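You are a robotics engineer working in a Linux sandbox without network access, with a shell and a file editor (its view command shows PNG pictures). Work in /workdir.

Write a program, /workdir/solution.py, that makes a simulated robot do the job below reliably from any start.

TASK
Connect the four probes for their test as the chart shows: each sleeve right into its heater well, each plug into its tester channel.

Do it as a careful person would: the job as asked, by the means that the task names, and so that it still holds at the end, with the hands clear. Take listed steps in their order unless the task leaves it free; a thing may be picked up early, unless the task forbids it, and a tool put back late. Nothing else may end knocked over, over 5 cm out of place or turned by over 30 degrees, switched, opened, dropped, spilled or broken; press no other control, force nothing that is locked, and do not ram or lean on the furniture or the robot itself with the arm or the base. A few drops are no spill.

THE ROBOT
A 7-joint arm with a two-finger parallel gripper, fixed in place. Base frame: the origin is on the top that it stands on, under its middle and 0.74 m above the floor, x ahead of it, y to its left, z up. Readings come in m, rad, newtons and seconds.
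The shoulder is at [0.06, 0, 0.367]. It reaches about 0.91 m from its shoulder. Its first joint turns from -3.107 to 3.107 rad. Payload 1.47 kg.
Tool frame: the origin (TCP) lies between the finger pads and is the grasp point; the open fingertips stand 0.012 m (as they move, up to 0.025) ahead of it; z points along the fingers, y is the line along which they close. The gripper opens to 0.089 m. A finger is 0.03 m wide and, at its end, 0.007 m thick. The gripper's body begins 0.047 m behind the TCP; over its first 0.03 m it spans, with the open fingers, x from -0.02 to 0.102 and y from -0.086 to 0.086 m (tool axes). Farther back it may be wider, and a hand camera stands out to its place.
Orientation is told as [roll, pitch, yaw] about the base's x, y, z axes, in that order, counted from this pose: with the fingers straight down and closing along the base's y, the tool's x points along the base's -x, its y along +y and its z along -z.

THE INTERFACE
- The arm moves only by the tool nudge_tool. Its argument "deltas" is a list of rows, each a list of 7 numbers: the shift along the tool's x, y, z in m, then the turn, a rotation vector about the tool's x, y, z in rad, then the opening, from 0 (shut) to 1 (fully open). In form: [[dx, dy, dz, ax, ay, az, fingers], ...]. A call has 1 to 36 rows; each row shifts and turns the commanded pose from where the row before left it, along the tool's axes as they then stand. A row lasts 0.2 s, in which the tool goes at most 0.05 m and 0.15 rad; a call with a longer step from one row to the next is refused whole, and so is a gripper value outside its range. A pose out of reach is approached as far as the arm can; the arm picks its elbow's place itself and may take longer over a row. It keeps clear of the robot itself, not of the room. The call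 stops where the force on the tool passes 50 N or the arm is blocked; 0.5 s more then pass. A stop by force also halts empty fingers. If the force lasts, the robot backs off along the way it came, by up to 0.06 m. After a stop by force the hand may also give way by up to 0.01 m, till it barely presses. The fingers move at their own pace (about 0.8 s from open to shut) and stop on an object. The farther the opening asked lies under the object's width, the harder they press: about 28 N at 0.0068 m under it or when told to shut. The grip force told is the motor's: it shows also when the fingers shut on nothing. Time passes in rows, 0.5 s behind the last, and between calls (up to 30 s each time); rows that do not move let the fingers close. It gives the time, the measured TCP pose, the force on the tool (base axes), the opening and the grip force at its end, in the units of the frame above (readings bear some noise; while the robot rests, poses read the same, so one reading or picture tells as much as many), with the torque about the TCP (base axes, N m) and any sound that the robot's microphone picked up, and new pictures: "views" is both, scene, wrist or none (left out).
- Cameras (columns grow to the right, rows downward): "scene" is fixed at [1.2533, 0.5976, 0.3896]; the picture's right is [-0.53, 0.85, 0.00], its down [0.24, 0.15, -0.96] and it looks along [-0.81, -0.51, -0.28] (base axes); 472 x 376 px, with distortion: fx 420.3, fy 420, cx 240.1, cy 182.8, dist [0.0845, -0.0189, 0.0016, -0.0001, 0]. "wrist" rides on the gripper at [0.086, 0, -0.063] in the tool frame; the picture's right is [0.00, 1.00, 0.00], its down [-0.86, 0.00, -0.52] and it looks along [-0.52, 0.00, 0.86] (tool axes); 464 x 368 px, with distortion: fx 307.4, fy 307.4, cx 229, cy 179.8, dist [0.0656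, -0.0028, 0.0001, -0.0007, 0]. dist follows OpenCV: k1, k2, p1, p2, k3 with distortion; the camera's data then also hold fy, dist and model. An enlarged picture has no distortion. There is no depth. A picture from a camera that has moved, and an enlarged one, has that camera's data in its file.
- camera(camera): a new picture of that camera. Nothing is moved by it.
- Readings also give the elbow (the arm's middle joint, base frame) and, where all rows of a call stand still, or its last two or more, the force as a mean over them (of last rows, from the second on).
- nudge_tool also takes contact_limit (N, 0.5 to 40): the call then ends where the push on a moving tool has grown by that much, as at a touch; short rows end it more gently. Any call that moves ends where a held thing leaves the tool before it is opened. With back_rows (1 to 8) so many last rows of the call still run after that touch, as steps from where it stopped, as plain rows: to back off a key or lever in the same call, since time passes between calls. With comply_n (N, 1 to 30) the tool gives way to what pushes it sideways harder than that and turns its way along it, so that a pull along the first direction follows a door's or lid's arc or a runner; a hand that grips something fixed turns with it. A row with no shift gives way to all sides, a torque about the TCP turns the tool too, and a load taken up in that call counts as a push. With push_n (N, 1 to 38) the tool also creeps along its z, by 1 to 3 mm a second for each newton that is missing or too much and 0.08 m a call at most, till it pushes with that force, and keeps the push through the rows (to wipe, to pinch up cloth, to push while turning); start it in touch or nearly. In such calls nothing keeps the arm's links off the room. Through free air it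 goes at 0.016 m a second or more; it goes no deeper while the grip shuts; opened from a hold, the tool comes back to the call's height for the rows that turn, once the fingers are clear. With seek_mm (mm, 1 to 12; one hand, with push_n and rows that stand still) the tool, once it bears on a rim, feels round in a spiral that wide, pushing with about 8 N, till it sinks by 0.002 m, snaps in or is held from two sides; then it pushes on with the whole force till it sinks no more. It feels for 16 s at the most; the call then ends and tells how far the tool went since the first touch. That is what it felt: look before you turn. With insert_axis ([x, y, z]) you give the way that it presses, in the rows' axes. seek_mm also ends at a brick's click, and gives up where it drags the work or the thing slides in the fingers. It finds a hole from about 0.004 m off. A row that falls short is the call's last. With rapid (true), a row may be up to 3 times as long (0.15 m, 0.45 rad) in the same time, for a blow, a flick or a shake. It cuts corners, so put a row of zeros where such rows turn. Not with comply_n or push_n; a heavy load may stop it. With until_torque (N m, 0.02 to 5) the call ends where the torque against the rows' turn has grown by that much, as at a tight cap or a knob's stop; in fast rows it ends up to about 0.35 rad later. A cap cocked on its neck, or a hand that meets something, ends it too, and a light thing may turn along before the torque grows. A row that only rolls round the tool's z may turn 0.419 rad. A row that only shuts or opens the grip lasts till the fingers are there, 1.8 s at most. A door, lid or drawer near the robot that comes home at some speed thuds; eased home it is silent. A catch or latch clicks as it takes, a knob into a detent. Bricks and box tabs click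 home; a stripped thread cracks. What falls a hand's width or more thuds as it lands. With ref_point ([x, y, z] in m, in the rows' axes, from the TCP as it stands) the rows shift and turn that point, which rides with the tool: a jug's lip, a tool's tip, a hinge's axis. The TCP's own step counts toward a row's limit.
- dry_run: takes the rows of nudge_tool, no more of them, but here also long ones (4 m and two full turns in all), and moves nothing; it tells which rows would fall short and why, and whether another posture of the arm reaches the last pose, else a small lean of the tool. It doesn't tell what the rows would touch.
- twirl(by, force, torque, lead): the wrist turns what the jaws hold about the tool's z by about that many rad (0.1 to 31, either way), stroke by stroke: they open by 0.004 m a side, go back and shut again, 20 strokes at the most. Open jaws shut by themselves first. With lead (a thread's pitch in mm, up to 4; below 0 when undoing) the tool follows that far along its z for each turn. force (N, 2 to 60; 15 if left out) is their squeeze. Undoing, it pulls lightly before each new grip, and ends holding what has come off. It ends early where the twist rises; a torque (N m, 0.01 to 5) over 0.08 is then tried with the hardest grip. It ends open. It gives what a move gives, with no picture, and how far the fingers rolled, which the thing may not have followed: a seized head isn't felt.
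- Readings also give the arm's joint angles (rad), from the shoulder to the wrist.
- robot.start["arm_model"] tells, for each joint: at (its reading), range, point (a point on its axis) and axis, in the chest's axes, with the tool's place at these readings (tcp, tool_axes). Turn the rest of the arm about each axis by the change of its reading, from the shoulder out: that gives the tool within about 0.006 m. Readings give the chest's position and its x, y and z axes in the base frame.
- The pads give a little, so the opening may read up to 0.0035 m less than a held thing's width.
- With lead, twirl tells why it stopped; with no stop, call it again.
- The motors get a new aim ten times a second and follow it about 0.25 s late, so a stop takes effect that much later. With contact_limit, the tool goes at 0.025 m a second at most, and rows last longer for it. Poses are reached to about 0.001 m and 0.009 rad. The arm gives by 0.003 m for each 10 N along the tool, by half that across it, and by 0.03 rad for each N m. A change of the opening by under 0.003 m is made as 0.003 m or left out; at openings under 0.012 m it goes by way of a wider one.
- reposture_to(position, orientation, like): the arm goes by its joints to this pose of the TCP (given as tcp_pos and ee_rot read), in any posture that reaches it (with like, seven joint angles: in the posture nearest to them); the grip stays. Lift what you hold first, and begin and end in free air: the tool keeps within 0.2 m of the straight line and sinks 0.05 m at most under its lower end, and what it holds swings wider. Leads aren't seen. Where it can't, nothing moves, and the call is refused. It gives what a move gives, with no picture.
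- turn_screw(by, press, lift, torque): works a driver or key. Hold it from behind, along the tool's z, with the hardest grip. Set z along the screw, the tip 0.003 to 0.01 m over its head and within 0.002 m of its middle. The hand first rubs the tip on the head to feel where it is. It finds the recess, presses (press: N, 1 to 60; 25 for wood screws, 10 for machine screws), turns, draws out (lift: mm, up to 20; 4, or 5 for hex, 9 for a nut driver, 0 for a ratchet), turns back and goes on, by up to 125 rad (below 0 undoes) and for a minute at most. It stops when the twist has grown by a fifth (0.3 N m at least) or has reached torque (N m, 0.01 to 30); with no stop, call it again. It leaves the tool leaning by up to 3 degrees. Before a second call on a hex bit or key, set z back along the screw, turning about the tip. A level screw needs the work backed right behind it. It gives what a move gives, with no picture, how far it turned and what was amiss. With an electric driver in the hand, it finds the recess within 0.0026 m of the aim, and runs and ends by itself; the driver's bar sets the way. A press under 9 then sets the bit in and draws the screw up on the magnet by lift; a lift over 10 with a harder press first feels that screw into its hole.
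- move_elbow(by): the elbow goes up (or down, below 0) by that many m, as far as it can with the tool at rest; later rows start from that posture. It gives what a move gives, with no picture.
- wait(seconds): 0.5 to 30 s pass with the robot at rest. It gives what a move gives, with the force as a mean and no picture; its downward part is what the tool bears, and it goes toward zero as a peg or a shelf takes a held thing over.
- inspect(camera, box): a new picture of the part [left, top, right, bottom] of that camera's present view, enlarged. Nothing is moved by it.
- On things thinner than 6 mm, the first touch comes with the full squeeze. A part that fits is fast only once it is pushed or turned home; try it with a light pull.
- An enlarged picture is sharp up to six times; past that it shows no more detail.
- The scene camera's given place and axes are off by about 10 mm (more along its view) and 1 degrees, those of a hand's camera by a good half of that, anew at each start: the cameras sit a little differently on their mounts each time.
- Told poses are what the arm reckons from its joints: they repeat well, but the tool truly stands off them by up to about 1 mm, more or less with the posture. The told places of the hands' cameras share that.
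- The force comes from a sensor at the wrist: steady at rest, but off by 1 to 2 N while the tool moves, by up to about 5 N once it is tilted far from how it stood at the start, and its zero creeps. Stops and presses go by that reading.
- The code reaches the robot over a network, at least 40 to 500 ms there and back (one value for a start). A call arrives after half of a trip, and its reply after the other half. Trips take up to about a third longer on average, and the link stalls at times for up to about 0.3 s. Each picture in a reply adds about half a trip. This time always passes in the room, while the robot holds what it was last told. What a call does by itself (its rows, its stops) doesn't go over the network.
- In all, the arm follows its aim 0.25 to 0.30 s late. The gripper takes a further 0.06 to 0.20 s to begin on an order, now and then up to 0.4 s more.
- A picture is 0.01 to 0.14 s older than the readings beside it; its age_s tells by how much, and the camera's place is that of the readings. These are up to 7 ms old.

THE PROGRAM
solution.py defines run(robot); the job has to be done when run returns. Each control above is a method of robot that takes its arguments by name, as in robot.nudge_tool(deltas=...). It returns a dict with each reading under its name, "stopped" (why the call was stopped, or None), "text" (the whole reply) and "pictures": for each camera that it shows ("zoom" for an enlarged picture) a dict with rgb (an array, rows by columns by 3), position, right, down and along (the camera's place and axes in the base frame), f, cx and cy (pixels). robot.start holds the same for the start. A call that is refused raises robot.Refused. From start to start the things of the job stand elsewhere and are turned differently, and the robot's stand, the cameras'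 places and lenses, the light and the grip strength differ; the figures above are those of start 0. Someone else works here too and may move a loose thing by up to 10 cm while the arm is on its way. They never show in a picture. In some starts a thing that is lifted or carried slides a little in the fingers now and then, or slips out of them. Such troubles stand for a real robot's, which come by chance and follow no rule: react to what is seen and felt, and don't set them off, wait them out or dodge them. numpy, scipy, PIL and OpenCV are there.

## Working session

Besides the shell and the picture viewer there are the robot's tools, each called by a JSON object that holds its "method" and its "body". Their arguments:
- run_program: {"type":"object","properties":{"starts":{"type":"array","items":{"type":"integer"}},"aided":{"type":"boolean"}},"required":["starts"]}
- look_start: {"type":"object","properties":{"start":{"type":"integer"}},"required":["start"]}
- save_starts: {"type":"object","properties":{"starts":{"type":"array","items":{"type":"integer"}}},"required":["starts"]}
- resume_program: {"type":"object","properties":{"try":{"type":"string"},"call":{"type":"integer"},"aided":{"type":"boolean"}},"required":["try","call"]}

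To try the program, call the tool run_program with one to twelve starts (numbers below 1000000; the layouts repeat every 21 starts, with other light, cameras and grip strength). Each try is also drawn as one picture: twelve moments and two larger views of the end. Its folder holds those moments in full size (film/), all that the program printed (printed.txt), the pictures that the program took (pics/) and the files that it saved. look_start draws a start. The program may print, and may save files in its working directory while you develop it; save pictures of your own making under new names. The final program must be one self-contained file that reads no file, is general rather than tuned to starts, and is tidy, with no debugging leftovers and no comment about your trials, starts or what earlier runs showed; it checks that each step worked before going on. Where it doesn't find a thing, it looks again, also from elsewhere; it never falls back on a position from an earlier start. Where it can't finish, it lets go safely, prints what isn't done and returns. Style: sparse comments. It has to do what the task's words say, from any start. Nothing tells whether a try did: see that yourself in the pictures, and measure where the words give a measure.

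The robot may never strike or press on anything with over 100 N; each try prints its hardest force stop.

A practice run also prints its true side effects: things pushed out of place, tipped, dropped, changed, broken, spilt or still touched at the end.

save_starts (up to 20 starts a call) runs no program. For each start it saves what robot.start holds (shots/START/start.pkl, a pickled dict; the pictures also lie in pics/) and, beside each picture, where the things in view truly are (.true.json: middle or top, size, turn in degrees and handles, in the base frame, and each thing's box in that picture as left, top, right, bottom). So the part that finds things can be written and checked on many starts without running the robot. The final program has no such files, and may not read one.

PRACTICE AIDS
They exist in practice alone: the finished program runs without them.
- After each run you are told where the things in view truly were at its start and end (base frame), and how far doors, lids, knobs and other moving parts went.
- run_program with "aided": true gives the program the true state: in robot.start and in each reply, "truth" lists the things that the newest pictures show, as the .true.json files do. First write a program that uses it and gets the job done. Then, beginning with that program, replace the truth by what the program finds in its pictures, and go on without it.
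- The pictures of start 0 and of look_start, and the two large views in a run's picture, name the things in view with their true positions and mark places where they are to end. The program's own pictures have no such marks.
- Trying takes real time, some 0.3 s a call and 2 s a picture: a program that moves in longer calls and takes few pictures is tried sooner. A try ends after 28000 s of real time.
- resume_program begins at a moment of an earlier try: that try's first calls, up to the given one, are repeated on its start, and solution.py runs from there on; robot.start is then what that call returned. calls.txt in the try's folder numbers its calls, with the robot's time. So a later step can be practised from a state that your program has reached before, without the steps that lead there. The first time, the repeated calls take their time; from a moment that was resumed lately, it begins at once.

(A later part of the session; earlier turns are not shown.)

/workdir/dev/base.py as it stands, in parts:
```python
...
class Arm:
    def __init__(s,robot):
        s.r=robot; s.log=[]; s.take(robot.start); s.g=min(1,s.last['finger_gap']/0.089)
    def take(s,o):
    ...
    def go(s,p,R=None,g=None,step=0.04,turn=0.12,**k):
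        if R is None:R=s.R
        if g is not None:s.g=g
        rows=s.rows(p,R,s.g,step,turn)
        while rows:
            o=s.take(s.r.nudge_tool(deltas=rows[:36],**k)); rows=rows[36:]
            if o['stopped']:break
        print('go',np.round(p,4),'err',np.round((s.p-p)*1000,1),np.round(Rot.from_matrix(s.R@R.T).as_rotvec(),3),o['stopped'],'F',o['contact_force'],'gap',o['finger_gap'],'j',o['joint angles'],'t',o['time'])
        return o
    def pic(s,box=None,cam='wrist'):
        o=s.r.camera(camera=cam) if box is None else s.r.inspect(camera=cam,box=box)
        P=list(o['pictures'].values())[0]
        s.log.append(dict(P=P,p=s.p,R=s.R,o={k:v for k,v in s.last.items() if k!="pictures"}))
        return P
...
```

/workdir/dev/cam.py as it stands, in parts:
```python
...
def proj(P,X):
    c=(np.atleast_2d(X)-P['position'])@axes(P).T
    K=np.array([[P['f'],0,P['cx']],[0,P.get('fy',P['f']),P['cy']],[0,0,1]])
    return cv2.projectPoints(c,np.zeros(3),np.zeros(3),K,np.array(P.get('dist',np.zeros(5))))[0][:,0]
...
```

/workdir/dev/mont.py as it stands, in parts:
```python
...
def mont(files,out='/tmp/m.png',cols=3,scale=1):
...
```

View /tmp/m.png

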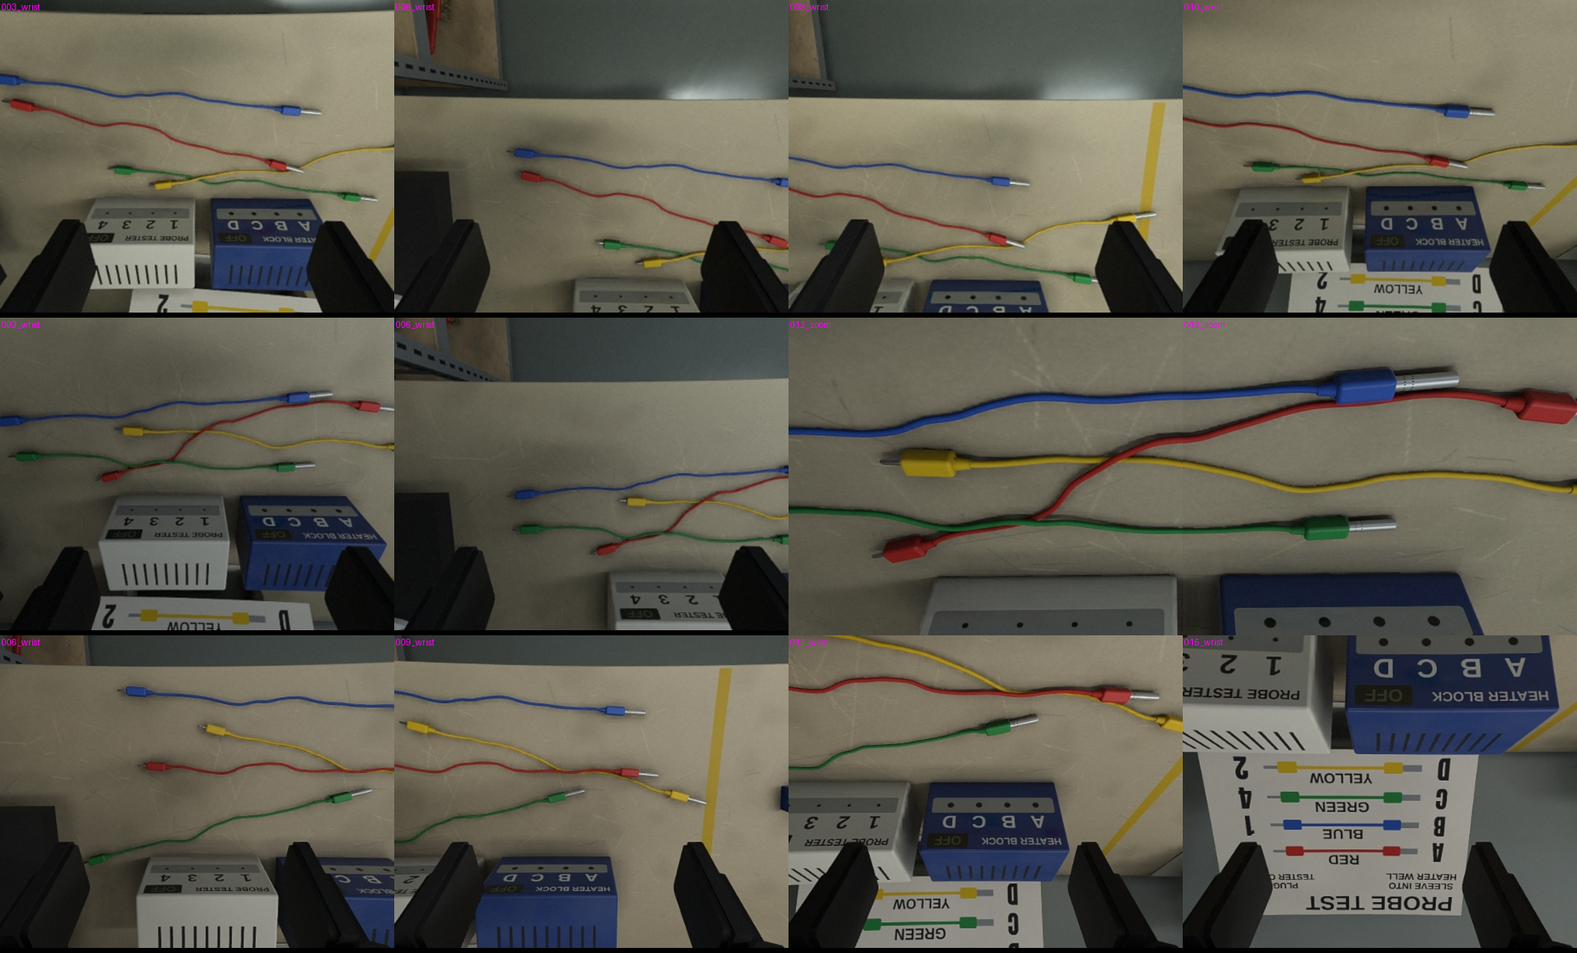

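```bash
cd /workdir; cat > dev/p1_core.py <<'EOF'
"""Connects four probes between a heater block and a tester, as their chart shows."""
import itertools

import cv2
import numpy as np
from scipy import ndimage
from scipy.optimize import least_squares
from scipy.spatial import cKDTree
from scipy.spatial.transform import Rotation

deg = np.radians
UP = np.array([0.0, 0.0, 1.0])
FINGERS_DOWN = np.diag([-1.0, 1.0, -1.0])
FULL_GAP = 0.089
HOLE_PITCH, HOLE_Z = 0.04, 0.045


class Failed(Exception):
    pass


def unit(v):
    return v / np.linalg.norm(v)


def wrap(angle):
    return (angle + np.pi) % (2 * np.pi) - np.pi


def level(heading):
    return np.array([np.cos(heading), np.sin(heading), 0.0])


def turn(vector):
    return cv2.Rodrigues(np.asarray(vector, float))[0]


def turn_of(matrix):
    return Rotation.from_matrix(matrix).as_rotvec()


def attitude(heading, lean=0.0, roll=0.0):
    """Tool axes: the camera looks toward heading, the hand leans back by lean and to the right by roll."""
    return turn([0, 0, heading]) @ turn([roll, 0, 0]) @ turn([0, -lean, 0]) @ FINGERS_DOWN


def at_height(point, z):
    return np.array([point[0], point[1], z])


class Chain:
    """Kinematics of the arm."""

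    def __init__(self, start):
        model, chest = start["arm_model"], np.array(start["chest position"])
        self.zero, self.range = np.array(model["at"]), np.array(model["range"])
        self.points, self.axes = np.array(model["point"]) + chest, np.array(model["axis"])
        self.tcp, self.frame = np.array(model["tcp"]) + chest, np.array(model["tool_axes"]).T

    def forward(self, joints):
        rot, shift, points, axes = np.eye(3), np.zeros(3), [], []
        for point, axis, angle in zip(self.points, self.axes, joints - self.zero):
            points.append(rot @ point + shift)
            axes.append(rot @ axis)
            rot = rot @ turn(axis * angle)
            shift = points[-1] - rot @ point
        tcp, axes = rot @ self.tcp + shift, np.array(axes)
        return tcp, rot @ self.frame, np.vstack([np.cross(axes, tcp - np.array(points)).T, axes.T])

    def solve(self, pos, rot, swing=0.0):
        """Joint angles with the elbow up, or None where the pose is not comfortably reached."""
        bearing = np.arctan2(pos[1] - self.points[0, 1], pos[0] - self.points[0, 0])
        heading = np.arctan2(-rot[0, 1], rot[1, 1])
        joints = np.array([bearing, 0.5, swing, 2.0, 0.0, 0.8, wrap(bearing - np.pi - heading)])
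        free = [0, 1, 3, 4, 5, 6]
        for _ in range(25):
            tcp, frame, jac = self.forward(joints)
            error = np.r_[pos - tcp, cv2.Rodrigues(rot @ frame.T)[0].ravel()]
            if np.abs(error).max() < 5e-4:
                inside = (joints > self.range[:, 0] + 0.06) & (joints < self.range[:, 1] - 0.06)
                return joints if inside.all() and joints[3] > 0.8 else None
            jac = jac[:, free]
            step = np.linalg.solve(jac.T @ jac + 1e-4 * np.eye(6), jac.T @ error)
            joints[free] += step * min(1.0, 0.5 / np.abs(step).max())
        return None


class Arm:
    """Absolute moves on top of the relative rows."""

    def __init__(self, robot):
        self.robot, self.chain = robot, Chain(robot.start)
        self.read(robot.start)
        self.aim, self.aim_rot, self.opening = self.pos, self.rot, self.gap

    def read(self, reply):
        self.reply, self.pos = reply, np.array(reply["tcp_pos"])
        self.rot = Rotation.from_euler("xyz", reply["ee_rot"]).as_matrix() @ FINGERS_DOWN
        self.gap, self.joints = reply["finger_gap"], np.array(reply["joint angles"])
        self.force = np.array(reply.get("mean force", reply["contact_force"]))
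        self.stopped = reply["stopped"]

    def rows(self, pos, rot, step):
        shift, spin = pos - self.aim, turn_of(self.aim_rot.T @ rot)
        count = int(max(1, np.ceil(np.linalg.norm(shift) / step), np.ceil(np.linalg.norm(spin) / 0.13)))
        fingers = min(1.0, self.opening / FULL_GAP)
        frames = [self.aim_rot @ turn(spin * i / count) for i in range(count)]
        return [[float(v) for v in (*(frame.T @ shift / count), *(spin / count), fingers)] for frame in frames]

    def move(self, pos=None, rot=None, opening=None, step=0.04, rest=0, **options):
        """Goes straight to a pose; tells whether it got there."""
        pos = self.aim if pos is None else np.array(pos, float)
        rot = self.aim_rot if rot is None else rot
        self.opening = self.opening if opening is None else opening
        rows = self.rows(pos, rot, step)
        rows += [[0.0] * 6 + rows[-1][6:]] * rest
        for i in range(0, len(rows), 36):
            self.read(self.robot.nudge_tool(deltas=rows[i:i + 36], **options))
            if self.stopped:
                break
        there = (not self.stopped and np.linalg.norm(self.pos - pos) < 0.004
                 and np.linalg.norm(turn_of(self.rot @ rot.T)) < 0.03)
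        self.aim, self.aim_rot = (pos, rot) if there else (self.pos, self.rot)
        return there

    def repose(self, pos, rot):
        """Goes through free air to a pose, in the posture with the elbow up."""
        joints = self.chain.solve(pos, rot)
        if joints is None:
            return False
        angles = Rotation.from_matrix(rot @ FINGERS_DOWN).as_euler("xyz")
        try:
            self.read(self.robot.reposture_to(position=[float(v) for v in pos], orientation=angles.tolist(),
                                              like=joints.tolist()))
        except self.robot.Refused:
            return False
        self.aim, self.aim_rot = self.pos, self.rot
        return np.linalg.norm(self.pos - pos) < 0.01


class View:
    """A picture with its camera; mount holds the turn and shift by which the told camera is off."""

    def __init__(self, picture, mount):
        self.rgb, self.mount = np.ascontiguousarray(picture["rgb"]), mount
        self.height, self.width = self.rgb.shape[:2]
        self.told_pos = np.array(picture["position"], float)
        u, _, v = np.linalg.svd(np.array([picture["right"], picture["down"], picture["along"]], float))
        self.told_axes = u @ v
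        self.focal = np.array([picture["f"], picture.get("fy", picture["f"])])
        self.middle = np.array([picture["cx"], picture["cy"]])
        self.dist = np.array(picture.get("dist", np.zeros(5)), float)

    @property
    def pos(self):
        return self.told_pos + self.mount[3:] @ self.told_axes

    @property
    def axes(self):
        return turn(self.mount[:3]) @ self.told_axes

    def bend(self, xy):
        k1, k2, p1, p2, k3 = self.dist
        x, y = xy[..., 0], xy[..., 1]
        r2 = np.minimum(x * x + y * y, 2.0)
        gain = 1 + r2 * (k1 + r2 * (k2 + r2 * k3))
        return np.stack([x * gain + 2 * p1 * x * y + p2 * (r2 + 2 * x * x),
                         y * gain + p1 * (r2 + 2 * y * y) + 2 * p2 * x * y], -1)

    def project(self, points):
        local = (np.asarray(points) - self.pos) @ self.axes.T
        return self.bend(local[..., :2] / np.maximum(local[..., 2:], 1e-3)) * self.focal + self.middle

    def rays(self, pixels):
        bent = (np.asarray(pixels, float) - self.middle) / self.focal
        xy = bent
        for _ in range(6):
            xy = xy + bent - self.bend(xy)
        return np.concatenate([xy, np.ones_like(xy[..., :1])], -1) @ self.axes

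    def on_plane(self, pixels, point, normal=UP):
        rays = self.rays(pixels)
        return self.pos + rays * (((point - self.pos) @ normal) / (rays @ normal))[..., None]

    def scale(self, point):
        return self.focal[0] / ((point - self.pos) @ self.axes[2])

    def inside(self, pixels, margin=0):
        return ((pixels >= margin) & (pixels <= [self.width - 1 - margin, self.height - 1 - margin])).all(-1)

    def sample(self, points, image=None):
        return lookup(self.rgb if image is None else image, self.project(points))


def lookup(image, pixels):
    grid = np.asarray(pixels, np.float32)
    flat = grid if grid.ndim == 3 else grid.reshape(1, -1, 2)
    values = cv2.remap(image, flat[..., 0], flat[..., 1], cv2.INTER_LINEAR, borderMode=cv2.BORDER_CONSTANT)
    return values.reshape(grid.shape[:-1] + image.shape[2:])


class Eye:
    """The wrist camera."""

    def __init__(self, robot, arm):
        self.robot, self.arm, self.mount = robot, arm, np.zeros(6)
        self.plain = View(robot.start["pictures"]["wrist"], self.mount)
        self.offset = arm.rot.T @ (self.plain.told_pos - arm.pos)
        self.tilt = self.plain.told_axes @ arm.rot

    def foresee(self, pos, rot):
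        """The camera as it would stand with the tool at that pose."""
        self.plain.told_pos, self.plain.told_axes = pos + rot @ self.offset, self.tilt @ rot.T
        return self.plain

    def tool_for(self, rot, target, distance, row=0.0):
        """Tool position that shows target at that distance, row radians below the picture's middle."""
        axes = self.tilt @ rot.T
        return target - distance * (np.cos(row) * axes[2] + np.sin(row) * axes[1]) - rot @ self.offset

    def look(self, points=None, margin=10):
        """A picture, enlarged around the points if there are any."""
        if points is None:
            return View(self.robot.camera(camera="wrist")["pictures"]["wrist"], self.mount)
        plain = self.foresee(self.arm.pos, self.arm.rot)
        pixels, size = plain.project(points).reshape(-1, 2), np.array([plain.width, plain.height])
        low, high = pixels.min(0) - margin, pixels.max(0) + margin
        span = size * np.clip(((high - low) / size).max(), 1 / 6, 1)
        if span[0] > 0.85 * size[0]:
            return self.look()
        corner = np.clip((low + high - span) / 2, 0, size - span)
        box = [int(round(v)) for v in (*corner, *(corner + span))]
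        return View(self.robot.inspect(camera="wrist", box=box)["pictures"]["zoom"], self.mount)

EOF
cat > dev/p2_boxes.py <<'EOF'

class Box:
    """The heater or the tester: the middle of its row of holes and the heading into them."""

    def __init__(self, middle, heading):
        self.middle, self.heading = np.array(middle, float), heading

    @property
    def inward(self):
        return level(self.heading)

    @property
    def right(self):
        return level(self.heading - np.pi / 2)

    @property
    def holes(self):
        return self.middle + np.outer(np.arange(4) - 1.5, self.right) * HOLE_PITCH


def dark_spots(view, diameter):
    """Middles of round dark spots up to about that many pixels across."""
    grey = cv2.GaussianBlur(view.rgb.astype(np.float32).mean(2), (0, 0), 0.7)
    size = int(diameter * 1.5) // 2 * 2 + 5
    ground = cv2.morphologyEx(grey, cv2.MORPH_CLOSE, cv2.getStructuringElement(cv2.MORPH_ELLIPSE, (size, size)))
    depth = 1 - grey / np.maximum(ground, 12)
    count, labels, stats, _ = cv2.connectedComponentsWithStats((depth > 0.25).astype(np.uint8))
    spots = []
    for i in range(1, count):
        x, y, w, h, area = stats[i]
        if area < 3 or max(w, h) > size or area < 0.5 * w * h or max(w, h) > 3 * min(w, h):
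            continue
        if x < 2 or y < 2 or x + w > view.width - 2 or y + h > view.height - 2:
            continue
        window = np.s_[y - 1:y + h + 1, x - 1:x + w + 1]
        peak = depth[window][labels[window] == i].max()
        weight = np.clip(depth[window] / peak - 0.3, 0, 0.4)
        row, col = ndimage.center_of_mass(weight)
        spots.append((x - 1 + col, y - 1 + row))
    return np.array(spots).reshape(-1, 2)


def find_boxes(view):
    """Rows of four holes in a picture: {kind of probe end: (box, pixels of its holes)}."""
    middle = view.on_plane([view.width / 2, view.height / 2], HOLE_Z * UP)
    pixels = dark_spots(view, 0.011 * abs(view.scale(middle)))
    pixels = pixels[view.rays(pixels)[:, 2] < -0.15]
    found, best = {}, {}
    if len(pixels) < 4:
        return found
    points = view.on_plane(pixels, HOLE_Z * UP)
    tree = cKDTree(points)
    for i, j in tree.query_pairs(3 * HOLE_PITCH * 1.09):
        if np.linalg.norm(points[j] - points[i]) < 3 * HOLE_PITCH * 0.91:
            continue
        if np.cross(points[j] - points[i], points[i] - view.pos)[2] < 0:
            i, j = j, i
        miss, row = tree.query(np.linspace(points[i], points[j], 4))
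        if miss.max() > 0.0015:
            continue
        along = points[j] - points[i]
        box = Box(points[row].mean(0), np.arctan2(along[1], along[0]) + np.pi / 2)
        between = box.middle + np.outer([-1, 0, 1], box.right) * HOLE_PITCH
        strip = view.sample(np.vstack([between + dz * UP for dz in (-0.006, 0, 0.006)])).astype(float)
        body = np.median(view.sample(between - 0.024 * UP), 0) + 4.0
        grey, holes = strip.mean(1), lookup(view.rgb, pixels[row]).mean(1)
        tint = (body[2] / body[0]) / ((np.median(strip[:, 2]) + 4) / (np.median(strip[:, 0]) + 4))
        flaw = np.ptp(grey) / grey.mean()
        if flaw > 0.5 or holes.max() > 0.8 * np.median(grey) or (tint < 1.6 and body.mean() < 1.1 * grey.mean()):
            continue
        kind = "sleeve" if tint > 1.6 else "plug"
        if flaw + miss.max() * 300 < best.get(kind, np.inf):
            found[kind], best[kind] = (box, pixels[row]), flaw + miss.max() * 300
    return found


def calibrate(boxes, sightings, mount):
    """Fits both boxes and the camera's mount to sightings (view, kind, pixels); gives the rms miss in m."""
    kinds = list(boxes)

    def misses(values):
        mount[:] = values[:6]
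        for i, kind in enumerate(kinds):
            x, y, boxes[kind].heading = values[7 + 3 * i:10 + 3 * i]
            boxes[kind].middle = np.array([x, y, values[6]])
        return np.concatenate([((view.project(boxes[kind].holes) - pixels) / view.scale(boxes[kind].middle)).ravel()
                               for view, kind, pixels in sightings])

    def residuals(values):
        return np.r_[misses(values) / 0.0005, values[:3] / 0.015, values[3:6] / 0.008, (values[6] - HOLE_Z) / 0.0003]

    first = np.r_[mount, HOLE_Z, np.ravel([[*boxes[k].middle[:2], boxes[k].heading] for k in kinds])]
    fit = least_squares(residuals, first, loss="soft_l1", x_scale=0.01)
    return np.sqrt(np.mean(misses(fit.x) ** 2))

EOF
cat > /tmp/a.py <<'EOF'
import pickle,time
exec(open('dev/p1_core.py').read()+open('dev/p2_boxes.py').read())
np.set_printoptions(precision=3,suppress=True,linewidth=200)
for s in range(12):
    L=pickle.load(open(f'runs/007_start{s}/log.pkl','rb'))
    out=[]
    for i,l in enumerate(L):
        f=find_boxes(View(l['P'],np.zeros(6)))
        out+= [f"{i}{k[0]}({b.middle[0]:.3f},{b.middle[1]:.3f},{np.degrees(b.heading):.0f})" for k,(b,_) in f.items()]
    print(s,*out)
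st=pickle.load(open('shots/0/start.pkl','rb')); c=Chain(st)
t=time.time()
for p,h,l in [((0.5,0.25,0.33),-90,0),((0.64,0.26,0.029),6,10),((0.342,0.36,0.029),-176,10),((0.76,0.1,0.029),0,10),((0.78,0.1,0.029),-10,10),((0.80,0.1,0.029),-10,10),((0.78,0.1,0.06),-90,10),((0.75,0.1,0.06),-90,10),((0.2,0.1,0.029),180,10)]:
    print(p,c.solve(np.array(p),attitude(deg(h),deg(l))))
print(time.time()-t)
EOF
python3 /tmp/a.py
```

```text
0 0s(0.624,0.001,270) 2s(0.622,0.002,270) 3s(0.624,0.001,269) 6p(0.403,0.003,270) 6s(0.625,0.002,270)
1 0s(0.667,0.106,270) 0p(0.449,0.107,270) 2s(0.669,0.107,-90) 3p(0.450,0.106,270) 3s(0.668,0.106,270) 5s(0.668,0.105,270)
2 0p(0.393,0.058,270) 0s(0.611,0.058,270) 1p(0.392,0.059,-90) 2s(0.613,0.058,-90) 3p(0.396,0.061,270) 3s(0.613,0.060,270) 4p(0.396,0.060,270) 6p(0.399,0.059,269) 6s(0.615,0.054,269)
3 0s(0.663,0.054,270) 0p(0.450,0.055,270) 2s(0.666,0.060,270) 3s(0.664,0.055,270) 3p(0.452,0.057,270) 4p(0.452,0.056,270) 5s(0.664,0.055,270) 6p(0.450,0.043,269)
4 0p(0.455,0.049,-90) 0s(0.680,0.050,-90) 1p(0.459,0.048,-90) 2s(0.678,0.047,-90) 3p(0.453,0.044,-90) 3s(0.682,0.044,-90) 4p(0.453,0.045,-90) 5s(0.681,0.046,-90) 6p(0.455,0.055,-90)
5 0s(0.677,-0.031,-89) 0p(0.458,-0.034,-89) 3s(0.674,-0.023,-89) 3p(0.458,-0.028,-89) 6p(0.457,-0.023,-89) 6s(0.667,-0.019,-89)
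6 0s(0.619,0.059,270) 0p(0.399,0.061,269) 1p(0.399,0.058,270) 2s(0.619,0.058,270) 3p(0.401,0.065,269) 3s(0.619,0.063,269) 4p(0.401,0.064,269) 5s(0.619,0.062,269) 6p(0.403,0.065,269) 6s(0.617,0.063,270)
7 0s(0.566,0.020,-89) 1p(0.348,0.018,-89) 2s(0.569,0.018,-89) 3s(0.567,0.027,-89) 6p(0.355,0.020,-90) 6s(0.564,0.021,-90)
8 0s(0.562,0.110,270) 0p(0.349,0.111,269) 1p(0.344,0.113,-90) 2s(0.566,0.113,270) 3s(0.564,0.112,270)
9 0p(0.396,0.007,270) 0s(0.616,0.005,270) 1p(0.395,0.006,270) 2s(0.615,0.006,270) 3p(0.396,0.008,269) 3s(0.615,0.006,269) 6s(0.616,0.005,270) 6p(0.396,0.007,270)
10 0p(0.455,0.061,270) 1p(0.455,0.061,270) 2p(0.455,0.061,270) 3p(0.455,0.061,270) 6p(0.455,0.061,270)
11 0s(0.625,-0.055,269) 0p(0.403,-0.051,269) 3s(0.626,-0.061,269) 3p(0.402,-0.055,268) 6s(0.631,-0.060,269) 6p(0.405,-0.055,269)
(0.5, 0.25, 0.33) [ 0.516  0.119  0.     1.89   0.     1.133 -1.055]
(0.64, 0.26, 0.029) [ 0.428  0.925  0.     1.627 -0.134  0.427 -2.702]
(0.342, 0.36, 0.029) [0.875 0.63  0.    2.134 0.258 0.513 0.572]
(0.76, 0.1, 0.029) [ 0.147  1.147  0.     1.187 -0.043  0.635 -2.963]
(0.78, 0.1, 0.029) [ 0.15   1.246  0.     0.992 -0.082  0.739 -2.761]
(0.8, 0.1, 0.029) None
(0.78, 0.1, 0.06) None
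(0.75, 0.1, 0.06) [ 0.194  1.239  0.     0.862 -0.194  1.083 -1.282]
(0.2, 0.1, 0.029) [ 0.864  0.3    0.     2.933  1.4    0.134 -0.542]
0.012117385864257812
```

```bash
cd /workdir; sed -i 's/joints\[3\] > 0.8/joints[3] > 0.62/' dev/p1_core.py; cat > dev/dbg.py <<'EOF'

import pickle, sys
np.set_printoptions(precision=4, suppress=True, linewidth=200)
LOG = open("log.txt", "w")
def say(*a):
    print(*a, file=LOG, flush=True)
def keep(v, arm, **k):
    return dict(P=dict(rgb=v.rgb, position=v.told_pos, right=v.told_axes[0], down=v.told_axes[1], along=v.told_axes[2], f=v.focal[0], fy=v.focal[1], cx=v.middle[0], cy=v.middle[1], dist=v.dist), p=arm.pos, R=arm.rot, q=arm.joints, gap=arm.gap, mount=v.mount.copy(), **k)
EOF
cat dev/p1_core.py dev/p2_boxes.py dev/dbg.py > solution.py; cat >> solution.py <<'EOF'
def run(robot):
    arm=Arm(robot); eye=Eye(robot,arm); L=[]
    arm.move([arm.pos[0],max(arm.pos[1],0.1),0.38])
    say(arm.repose(np.array([0.5,0.25,0.33]),attitude(deg(-90))),arm.joints,arm.reply['time'])
    boxes={}
    for p,l in (([0.5,0.25,0.33],0),([0.55,0.28,0.2],15),([0.42,0.28,0.2],15)):
        arm.move(p,attitude(deg(-90),deg(l))); v=eye.look()
        boxes.update({k:b for k,(b,_) in find_boxes(v).items()})
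        if len(boxes)==2: break
    for k,b in boxes.items():
        for h,l,d in ((0,10,0.2),(-35,10,0.24),(35,10,0.24),(0,-8,0.3),(0,30,0.24),(0,10,0.3),(0,10,0.17)):
            R=attitude(b.heading+deg(h),deg(l)); p=eye.tool_for(R,b.middle,d,deg(5))
            if arm.chain.solve(p,R) is None: say('no',k,h,l); continue
            arm.move(p,R,rest=1); v=eye.look(b.holes,20); f=find_boxes(v)
            say(k,h,l,d,p,k in f,arm.joints)
            L.append(keep(v,arm,kind=k,tag=(h,l,d)))
    if 'truth' in robot.start:
      for t in robot.start['truth']:
        if t['name'] in('blue probe sleeve','blue jack plug'):
            c=np.array(t['centre']); h=0 if 'sleeve' in t['name'] else np.pi
            for hh,l,d in ((-np.pi/2,-31,0.2),(h,10,0.15),(-np.pi/2,25,0.2)):
                R=attitude(hh,deg(l)); p=eye.tool_for(R,c,d,0)
                if arm.chain.solve(p,R) is None: say('no',t['name'],l); continue
                arm.move(at_height(arm.pos,max(0.15,arm.pos[2]))); arm.move(at_height(p,0.15),R); arm.move(p,R,rest=1); v=eye.look(c+np.array([[0.05,0,0],[-0.05,0,0],[0,0.02,0]]),0)
                L.append(keep(v,arm,kind=t['name'],tag=c))
    pickle.dump(L,open('log.pkl','wb'))
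EOF
```

```text
(no output)
```

{"method": "run_program", "body": {"starts": [6,10,11], "aided": true}}

```text
start 6: the program ran to its end; ended at 84 s after 52 calls; force stops 0; side effects: none; picture: runs/008_start6/film.png
truly, at the start (base frame, m): red probe lead middle [0.435, 0.191, 0.003]; red probe sleeve middle [0.659, 0.216, 0.006], turned 14.0 degrees; red jack plug middle [0.219, 0.176, 0.007], turned 167.0 degrees; blue probe lead middle [0.388, 0.312, 0.003]; blue probe sleeve middle [0.614, 0.294, 0.007], turned -4.0 degrees; blue jack plug middle [0.172, 0.329, 0.007], turned -179.0 degrees; green probe lead middle [0.559, 0.187, 0.004]; green probe sleeve middle [0.782, 0.207, 0.007], turned 49.0 degrees; green jack plug middle [0.344, 0.165, 0.007], turned 88.0 degrees; yellow probe lead middle [0.581, 0.134, 0.003]; yellow probe sleeve middle [0.806, 0.153, 0.007], turned -2.0 degrees; yellow jack plug middle [0.365, 0.113, 0.007], turned -169.0 degrees
truly, at the end (base frame, m): red probe lead middle [0.435, 0.191, 0.003]; red probe sleeve middle [0.659, 0.216, 0.006], turned 14.0 degrees; red jack plug middle [0.219, 0.176, 0.007], turned 167.0 degrees; blue probe lead middle [0.388, 0.312, 0.003]; blue probe sleeve middle [0.614, 0.294, 0.007], turned -4.0 degrees; blue jack plug middle [0.172, 0.329, 0.007], turned -179.0 degrees; green probe lead middle [0.559, 0.187, 0.004]; green probe sleeve middle [0.782, 0.207, 0.007], turned 49.0 degrees; green jack plug middle [0.344, 0.165, 0.007], turned 88.0 degrees; yellow probe lead middle [0.581, 0.134, 0.003]; yellow probe sleeve middle [0.806, 0.153, 0.007], turned -2.0 degrees; yellow jack plug middle [0.365, 0.113, 0.007], turned -169.0 degrees

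start 10: the program ran to its end; ended at 85 s after 52 calls; force stops 0; side effects: none; picture: runs/008_start10/film.png
truly, at the start (base frame, m): red probe lead middle [0.458, 0.217, 0.003]; red probe sleeve middle [0.684, 0.215, 0.007], turned 14.0 degrees; red jack plug middle [0.241, 0.224, 0.007], turned 151.0 degrees; blue probe lead middle [0.48, 0.274, 0.003]; blue probe sleeve middle [0.706, 0.283, 0.007], turned 3.0 degrees; blue jack plug middle [0.263, 0.264, 0.007], turned -172.0 degrees; green probe lead middle [0.611, 0.116, 0.003]; green probe sleeve middle [0.835, 0.086, 0.007], turned -4.0 degrees; green jack plug middle [0.396, 0.146, 0.007], turned 169.0 degrees; yellow probe lead middle [0.572, 0.191, 0.003]; yellow probe sleeve middle [0.797, 0.205, 0.007], turned 12.0 degrees; yellow jack plug middle [0.354, 0.189, 0.007], turned 146.0 degrees; test chart middle [0.48, -0.187, 0.173], turned 177.0 degrees
truly, at the end (base frame, m): red probe lead middle [0.458, 0.217, 0.003]; red probe sleeve middle [0.684, 0.215, 0.007], turned 14.0 degrees; red jack plug middle [0.241, 0.224, 0.007], turned 151.0 degrees; blue probe lead middle [0.48, 0.274, 0.003]; blue probe sleeve middle [0.706, 0.283, 0.007], turned 3.0 degrees; blue jack plug middle [0.263, 0.264, 0.007], turned -172.0 degrees; green probe lead middle [0.611, 0.116, 0.003]; green probe sleeve middle [0.835, 0.086, 0.007], turned -4.0 degrees; green jack plug middle [0.396, 0.146, 0.007], turned 169.0 degrees; yellow probe lead middle [0.572, 0.191, 0.003]; yellow probe sleeve middle [0.797, 0.205, 0.007], turned 12.0 degrees; yellow jack plug middle [0.354, 0.189, 0.007], turned 146.0 degrees

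start 11: the program ran to its end; ended at 78 s after 56 calls; force stops 0; side effects: none; picture: runs/008_start11/film.png
truly, at the start (base frame, m): red probe lead middle [0.378, -0.021, 0.003]; red probe sleeve middle [0.604, -0.021, 0.007], turned 12.0 degrees; red jack plug middle [0.161, -0.019, 0.007], turned 154.0 degrees; blue probe lead middle [0.432, 0.226, 0.003]; blue probe sleeve middle [0.657, 0.211, 0.007], turned -3.0 degrees; blue jack plug middle [0.215, 0.24, 0.007], turned -178.0 degrees; green probe lead middle [0.434, 0.085, 0.003]; green probe sleeve middle [0.657, 0.059, 0.007], turned -4.0 degrees; green jack plug middle [0.222, 0.13, 0.007], turned 160.0 degrees; yellow probe lead middle [0.503, 0.122, 0.004]; yellow probe sleeve middle [0.725, 0.167, 0.007], turned 10.0 degrees; yellow jack plug middle [0.296, 0.06, 0.007], turned -158.0 degrees
truly, at the end (base frame, m): red probe lead middle [0.378, -0.021, 0.003]; red probe sleeve middle [0.604, -0.021, 0.007], turned 12.0 degrees; red jack plug middle [0.161, -0.019, 0.007], turned 154.0 degrees; blue probe lead middle [0.432, 0.226, 0.003]; blue probe sleeve middle [0.657, 0.211, 0.007], turned -3.0 degrees; blue jack plug middle [0.215, 0.24, 0.007], turned -178.0 degrees; green probe lead middle [0.434, 0.085, 0.003]; green probe sleeve middle [0.657, 0.059, 0.007], turned -4.0 degrees; green jack plug middle [0.222, 0.13, 0.007], turned 160.0 degrees; yellow probe lead middle [0.503, 0.122, 0.004]; yellow probe sleeve middle [0.725, 0.167, 0.007], turned 10.0 degrees; yellow jack plug middle [0.296, 0.06, 0.007], turned -158.0 degrees
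```

```bash
cd /workdir; cat runs/008_start10/log.txt; cat > /tmp/a.py <<'EOF'
import pickle,time
exec(open('dev/p1_core.py').read()+open('dev/p2_boxes.py').read())
np.set_printoptions(precision=2,suppress=True,linewidth=200)
for s in (6,10,11):
  L=pickle.load(open(f'runs/008_start{s}/log.pkl','rb'))
  for mode in ('told','tcp'):
    m=np.zeros(6); S=[];B={}
    off=np.mean([l['R'].T@(l['P']['position']-l['p']) for l in L],0)
    for l in L:
        if l['kind'] not in('plug','sleeve'): continue
        v=View(l['P'],m); f=find_boxes(v)
        if mode=='tcp': v.told_pos=l['p']+l['R']@off
        if l['kind'] in f: S.append((v,l['kind'],f[l['kind']][1])); B[l['kind']]=f[l['kind']][0]
    r=calibrate(B,S,m)
    print(s,mode,len(S),'rms %.2f'%(r*1000),m*1000,[(b.middle*1000,round(np.degrees(b.heading),2)) for b in B.values()])
    if s==10:
      for v,k,px in S: print('   ',k,((v.project(B[k].holes)-px)/v.scale(B[k].middle)*1000).ravel())
EOF
python3 /tmp/a.py
```

```text
True [ 0.494  0.12   0.023  1.888  0.     1.136 -1.054] 7.0
sleeve 0 10 0.2 [0.6718 0.0991 0.1375] True [ 0.311  0.764 -0.131  1.503 -0.103  0.918 -1.279]
sleeve -35 10 0.24 [0.7161 0.113  0.1653] True [ 0.309  1.014 -0.195  0.962  0.045  1.3   -0.771]
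sleeve 35 10 0.24 [0.6275 0.1149 0.1653] True [ 0.25   0.527 -0.002  1.831 -0.248  0.735 -1.744]
sleeve 0 -8 0.3 [0.6721 0.1151 0.2362] True [ 0.14   0.581  0.003  1.51   0.155  1.028 -1.499]
sleeve 0 30 0.24 [0.6724 0.1644 0.1316] True [ 0.553  1.002 -0.222  1.148 -0.309  1.239 -1.009]
sleeve 0 10 0.3 [0.6726 0.1711 0.207 ] True [ 0.389  0.737 -0.087  1.33  -0.12   1.138 -1.185]
sleeve 0 10 0.17 [0.6716 0.0776 0.1167] True [ 0.278  0.789 -0.129  1.527 -0.108  0.866 -1.304]
plug 0 10 0.2 [0.4553 0.1009 0.1375] True [ 0.445  0.197 -0.136  2.423 -0.257  0.595 -1.033]
plug -35 10 0.24 [0.4996 0.1148 0.1653] True [ 0.457  0.295 -0.166  2.155 -0.082  0.831 -0.595]
plug 35 10 0.24 [0.411  0.1167 0.1653] False [ 0.442 -0.031 -0.068  2.63  -0.351  0.525 -1.499]
plug 0 -8 0.3 [0.4556 0.1169 0.2362] False [ 0.386 -0.08  -0.155  2.428  0.182  0.763 -1.464]
plug 0 30 0.24 [0.4559 0.1662 0.1316] True [ 0.698  0.421 -0.115  2.121 -0.471  0.969 -0.63 ]
plug 0 10 0.3 [0.4561 0.1728 0.207 ] True [ 0.548  0.11  -0.075  2.276 -0.199  0.843 -0.948]
plug 0 10 0.17 [0.4551 0.0793 0.1167] True [ 0.417  0.244 -0.166  2.449 -0.269  0.51  -1.065]
no blue probe sleeve 25
6 told 13 rms 0.11 [-6.43  0.42  5.98  1.61  6.84  1.93] [(array([621.  ,  54.71,  44.96]), np.float64(270.04)), (array([400.98,  55.02,  44.96]), np.float64(270.0))]
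6 tcp 13 rms 0.20 [-5.47  2.71  2.78  1.51  6.57  2.04] [(array([620.21,  54.53,  44.94]), np.float64(269.81)), (array([400.06,  54.81,  44.94]), np.float64(269.75))]
10 told 12 rms 0.12 [-0.37  0.6   6.25 -4.55 -3.26 -8.67] [(array([669.42,  54.36,  44.88]), np.float64(270.03)), (array([449.36,  54.35,  44.88]), np.float64(269.95))]
    sleeve [-0.08 -0.09 -0.06 -0.08 -0.03 -0.05 -0.03 -0.1 ]
    sleeve [ 0.13 -0.05  0.17 -0.05  0.18 -0.01  0.13 -0.04]
    sleeve [ 0.02  0.   -0.03 -0.02 -0.08 -0.05 -0.06 -0.13]
    sleeve [ 0.11 -0.08  0.05 -0.03  0.01  0.01 -0.03 -0.03]
    sleeve [-0.35  0.01 -0.25  0.04 -0.16  0.06 -0.1   0.05]
    sleeve [ 0.07 -0.08  0.06 -0.08  0.07 -0.04  0.08 -0.09]
    sleeve [-0.06  0.05  0.02  0.06  0.11  0.1   0.16  0.04]
    plug [ 0.05 -0.03  0.01 -0.14 -0.04 -0.03 -0.1  -0.05]
    plug [-0.01 -0.02 -0.06 -0.13 -0.05 -0.03 -0.07 -0.03]
    plug [-0.28  0.31 -0.22  0.29 -0.2   0.34 -0.18  0.35]
    plug [ 0.15  0.08  0.12 -0.03  0.08  0.04  0.05  0.07]
    plug [ 0.21  0.01  0.17 -0.1   0.12 -0.03  0.09 -0.02]
10 tcp 12 rms 0.18 [ 0.22 -1.42  7.02 -4.72 -3.78 -9.12] [(array([669.77,  54.9 ,  45.03]), np.float64(270.09)), (array([449.64,  54.92,  45.03]), np.float64(270.02))]
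    sleeve [-0.11  0.06 -0.16  0.08 -0.22  0.11 -0.33  0.07]
    sleeve [-0.2  -0.25 -0.14 -0.25 -0.13 -0.2  -0.18 -0.23]
    sleeve [-0.04 -0.22 -0.03 -0.22 -0.02 -0.23  0.04 -0.3 ]
    sleeve [0.09 0.41 0.09 0.48 0.1  0.53 0.09 0.51]
    sleeve [-0.15  0.25 -0.09  0.27 -0.04  0.29 -0.05  0.27]
    sleeve [ 0.12 -0.15  0.17 -0.15  0.24 -0.1   0.28 -0.15]
    sleeve [ 0.16 -0.07  0.16 -0.05  0.14 -0.01  0.07 -0.07]
    plug [ 0.2   0.08  0.25 -0.02  0.27  0.09  0.26  0.08]
    plug [ 0.1   0.09  0.1  -0.06  0.14 -0.    0.13 -0.03]
    plug [-0.17  0.09 -0.11  0.07 -0.09  0.11 -0.1   0.12]
    plug [-0.2  -0.17 -0.15 -0.28 -0.13 -0.2  -0.1  -0.16]
    plug [ 0.01  0.02 -0.02 -0.09 -0.08 -0.01 -0.15  0.01]
11 told 14 rms 0.13 [-5.    0.48  9.23 -6.77 -4.74 -1.4 ] [(array([618.66, -44.07,  44.63]), np.float64(269.92)), (array([398.58, -44.35,  44.63]), np.float64(269.87))]
11 tcp 14 rms 0.16 [-5.36  0.08  8.87 -5.99 -4.54 -1.6 ] [(array([619.71, -44.15,  44.92]), np.float64(269.9)), (array([399.45, -44.51,  44.92]), np.float64(269.84))]
```

```bash
cd /workdir; cat > /tmp/a.py <<'EOF'
import pickle,time,sys
sys.path.insert(0,'dev'); from mont import mont
exec(open('dev/p1_core.py').read()+open('dev/p2_boxes.py').read())
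np.set_printoptions(precision=2,suppress=True,linewidth=200)
ims=[]
for s in (6,11):
    L=pickle.load(open(f'runs/008_start{s}/log.pkl','rb'))
    m=np.zeros(6); S=[];B={}
    for l in L:
        if l['kind'] not in('plug','sleeve'): continue
        v=View(l['P'],m); f=find_boxes(v)
        if l['kind'] in f: S.append((v,l['kind'],f[l['kind']][1])); B[l['kind']]=f[l['kind']][0]
    calibrate(B,S,m)
    for l in L:
        if l['kind'] in('plug','sleeve'): continue
        v=View(l['P'],m); c=l['tag'].copy(); c[2]=0.0065
        if v.axes[2,2]>-0.9: continue
        u,w=np.meshgrid(np.arange(800)-400,np.arange(240)-120)
        sg=1 if 'sleeve' in l['kind'] else -1
        im=v.sample(c+np.stack([u*sg,-w*sg,0*u],-1)*0.000125).copy()
        for k in range(-50,51,5):
            cv2.line(im,(400+k*8,0),(400+k*8,12 if k%10 else 25),(255,255,255)); cv2.line(im,(0,120+k*8),(12,120+k*8),(255,255,255))
        cv2.drawMarker(im,(400,120),(255,255,255))
        ims.append(im)
    if s==6:
      for v,k,px in (S[6],S[-1]):
        b=B[k]; u,w=np.meshgrid(np.arange(800)-400,np.arange(240)-120)
        ims.append(v.sample(b.holes[1]+(u[...,None]*b.right-w[...,None]*UP)*0.000125))
mont(ims,cols=2)
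EOF
python3 /tmp/a.py
```

```text
(no output)
```

View /tmp/m.png

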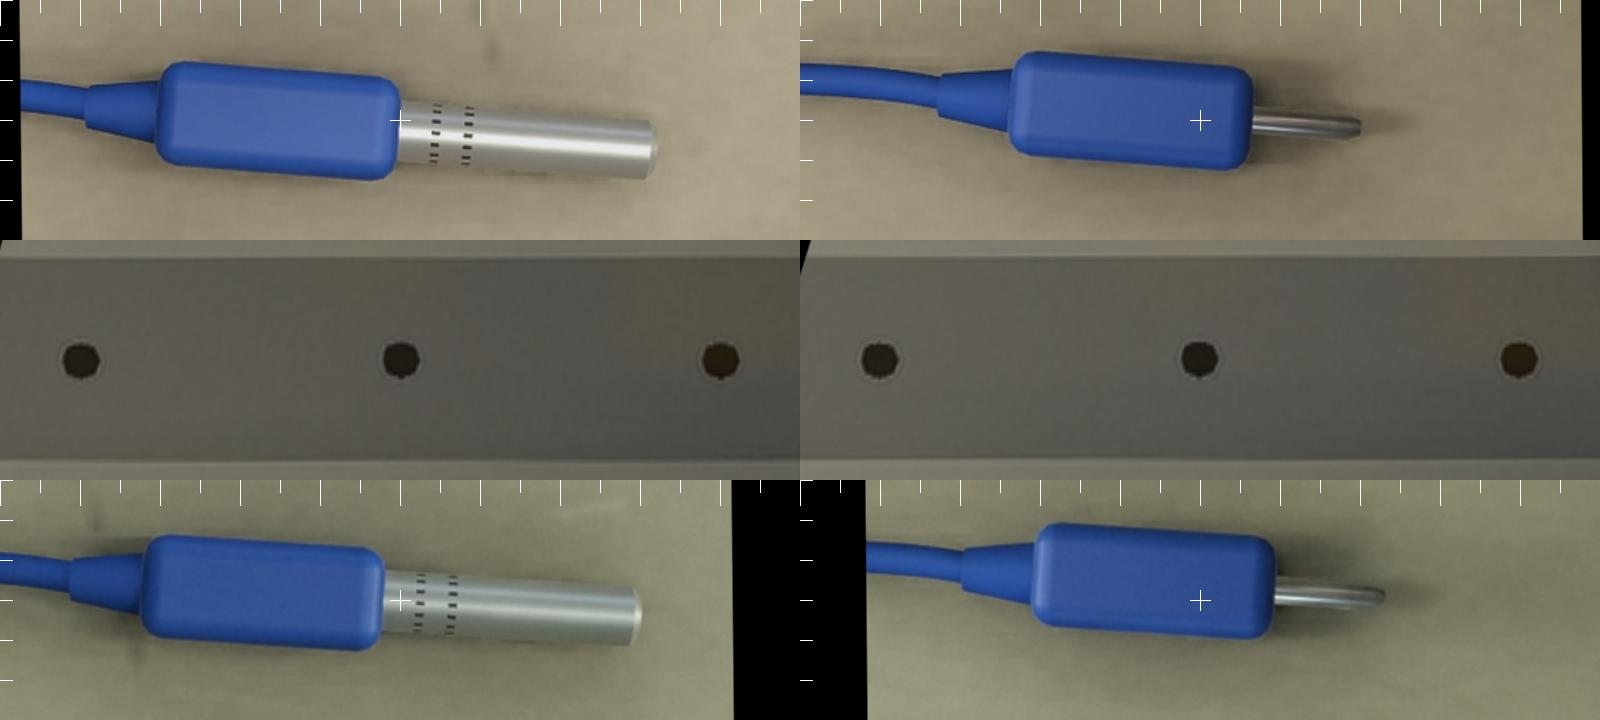

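```bash
cd /workdir; cat > /tmp/a.py <<'EOF'
import pickle,time,sys
sys.path.insert(0,'dev'); from mont import mont
exec(open('dev/p1_core.py').read()+open('dev/p2_boxes.py').read())
np.set_printoptions(precision=2,suppress=True,linewidth=200)
import json
for s in list(range(20))+[20,21,22,23,42,43,44,100,1000,55555]:
    st=pickle.load(open(f'shots/{s}/start.pkl','rb')); v=View(st['pictures']['wrist'],np.zeros(6))
    if s<12 and s!=10: v=View(pickle.load(open(f'runs/007_start{s}/log.pkl','rb'))[0]['P'],np.zeros(6))
    else: continue
    X=np.stack(np.meshgrid(np.linspace(0.3,0.7,40),np.linspace(0.13,0.25,20),[0]),-1).reshape(-1,3)
    t=np.median(v.sample(X),0); im=cv2.GaussianBlur(v.rgb.astype(np.float32),(0,0),0.6)/t.astype(np.float32)*np.float32([150,138,115])
    hsv=cv2.cvtColor(im,cv2.COLOR_RGB2HSV); out=[]
    m=(hsv[...,1]>0.5)&(hsv[...,2]>40); m[230:]=0
    for h in (0,48,135,222):
        k=m&(np.abs((hsv[...,0]-h+180)%360-180)<25); out.append(np.percentile(hsv[k]+[0,0,0],50,axis=0))
    print(s,t,t/t[1],*out)
EOF
python3 /tmp/a.py
```

```text
0 [133. 127. 105.] [1.05 1.   0.83] [  8.93   0.65 130.27] [ 44.47   0.62 155.79] [128.9    0.61  90.66] [222.92   0.59 115.2 ]
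1 [112. 101.  80.] [1.11 1.   0.79] [  5.18   0.69 148.6 ] [ 45.45   0.67 187.95] [132.65   0.6  114.96] [226.89   0.54  85.34]
2 [162. 156. 126.] [1.04 1.   0.81] [  6.12   0.66 124.69] [ 45.71   0.68 170.28] [131.9    0.59  95.25] [223.     0.63 128.76]
3 [123. 111.  87.] [1.11 1.   0.78] [  6.36   0.66 139.75] [ 46.89   0.68 156.82] [133.21   0.6  113.82] [223.76   0.62 118.48]
4 [88. 84. 71.] [1.05 1.   0.85] [  5.83   0.65 148.35] [ 45.4    0.64 189.  ] [133.64   0.63  96.26] [225.03   0.56 105.37]
5 [150. 141. 109.] [1.06 1.   0.77] [ 10.11   0.62 126.12] [ 44.9    0.64 165.11] [129.37   0.61  91.39] [223.76   0.62 104.87]
6 [131. 119.  95.] [1.1 1.  0.8] [  6.16   0.67 124.91] [ 46.09   0.65 181.91] [132.86   0.58 102.54] [223.88   0.64 116.51]
7 [140. 126.  99.] [1.11 1.   0.79] [  9.66   0.58 139.6 ] [ 46.19   0.65 170.94] [129.59   0.54 135.96] [225.04   0.56 104.75]
8 [114. 106.  88.] [1.08 1.   0.83] [  5.5    0.69 136.34] [ 45.8    0.72 183.94] [131.7    0.54 108.39] [225.22   0.56 105.6 ]
9 [134. 125. 100.] [1.07 1.   0.8 ] [  8.7    0.65 119.38] [ 45.54   0.63 143.77] [131.27   0.59 101.76] [224.36   0.59 124.19]Traceback (most recent call last):
  File "/tmp/a.py", line 15, in <module>
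    k=m&(np.abs((hsv[...,0]-h+180)%360-180)<25); out.append(np.percentile(hsv[k]+[0,0,0],50,axis=0))
                                                            ~~~~~~~~~~~~~^^^^^^^^^^^^^^^^^^^^^^^^^^
    return _quantile_unchecked(
        a, q, axis, out, overwrite_input, method, keepdims, weights)
    return _ureduce(a,
                    func=_quantile_ureduce_func,
    ...<5 lines>...
                    overwrite_input=overwrite_input,
                    method=method)
    r = func(a, **kwargs)
    result = _quantile(arr,
                       quantiles=q,
    ...<2 lines>...
                       out=out,
                       weights=wgt)
    slices_having_nans = np.isnan(arr[-1, ...])
                                  ~~~^^^^^^^^^
IndexError: index -1 is out of bounds for axis 0 with size 0
```

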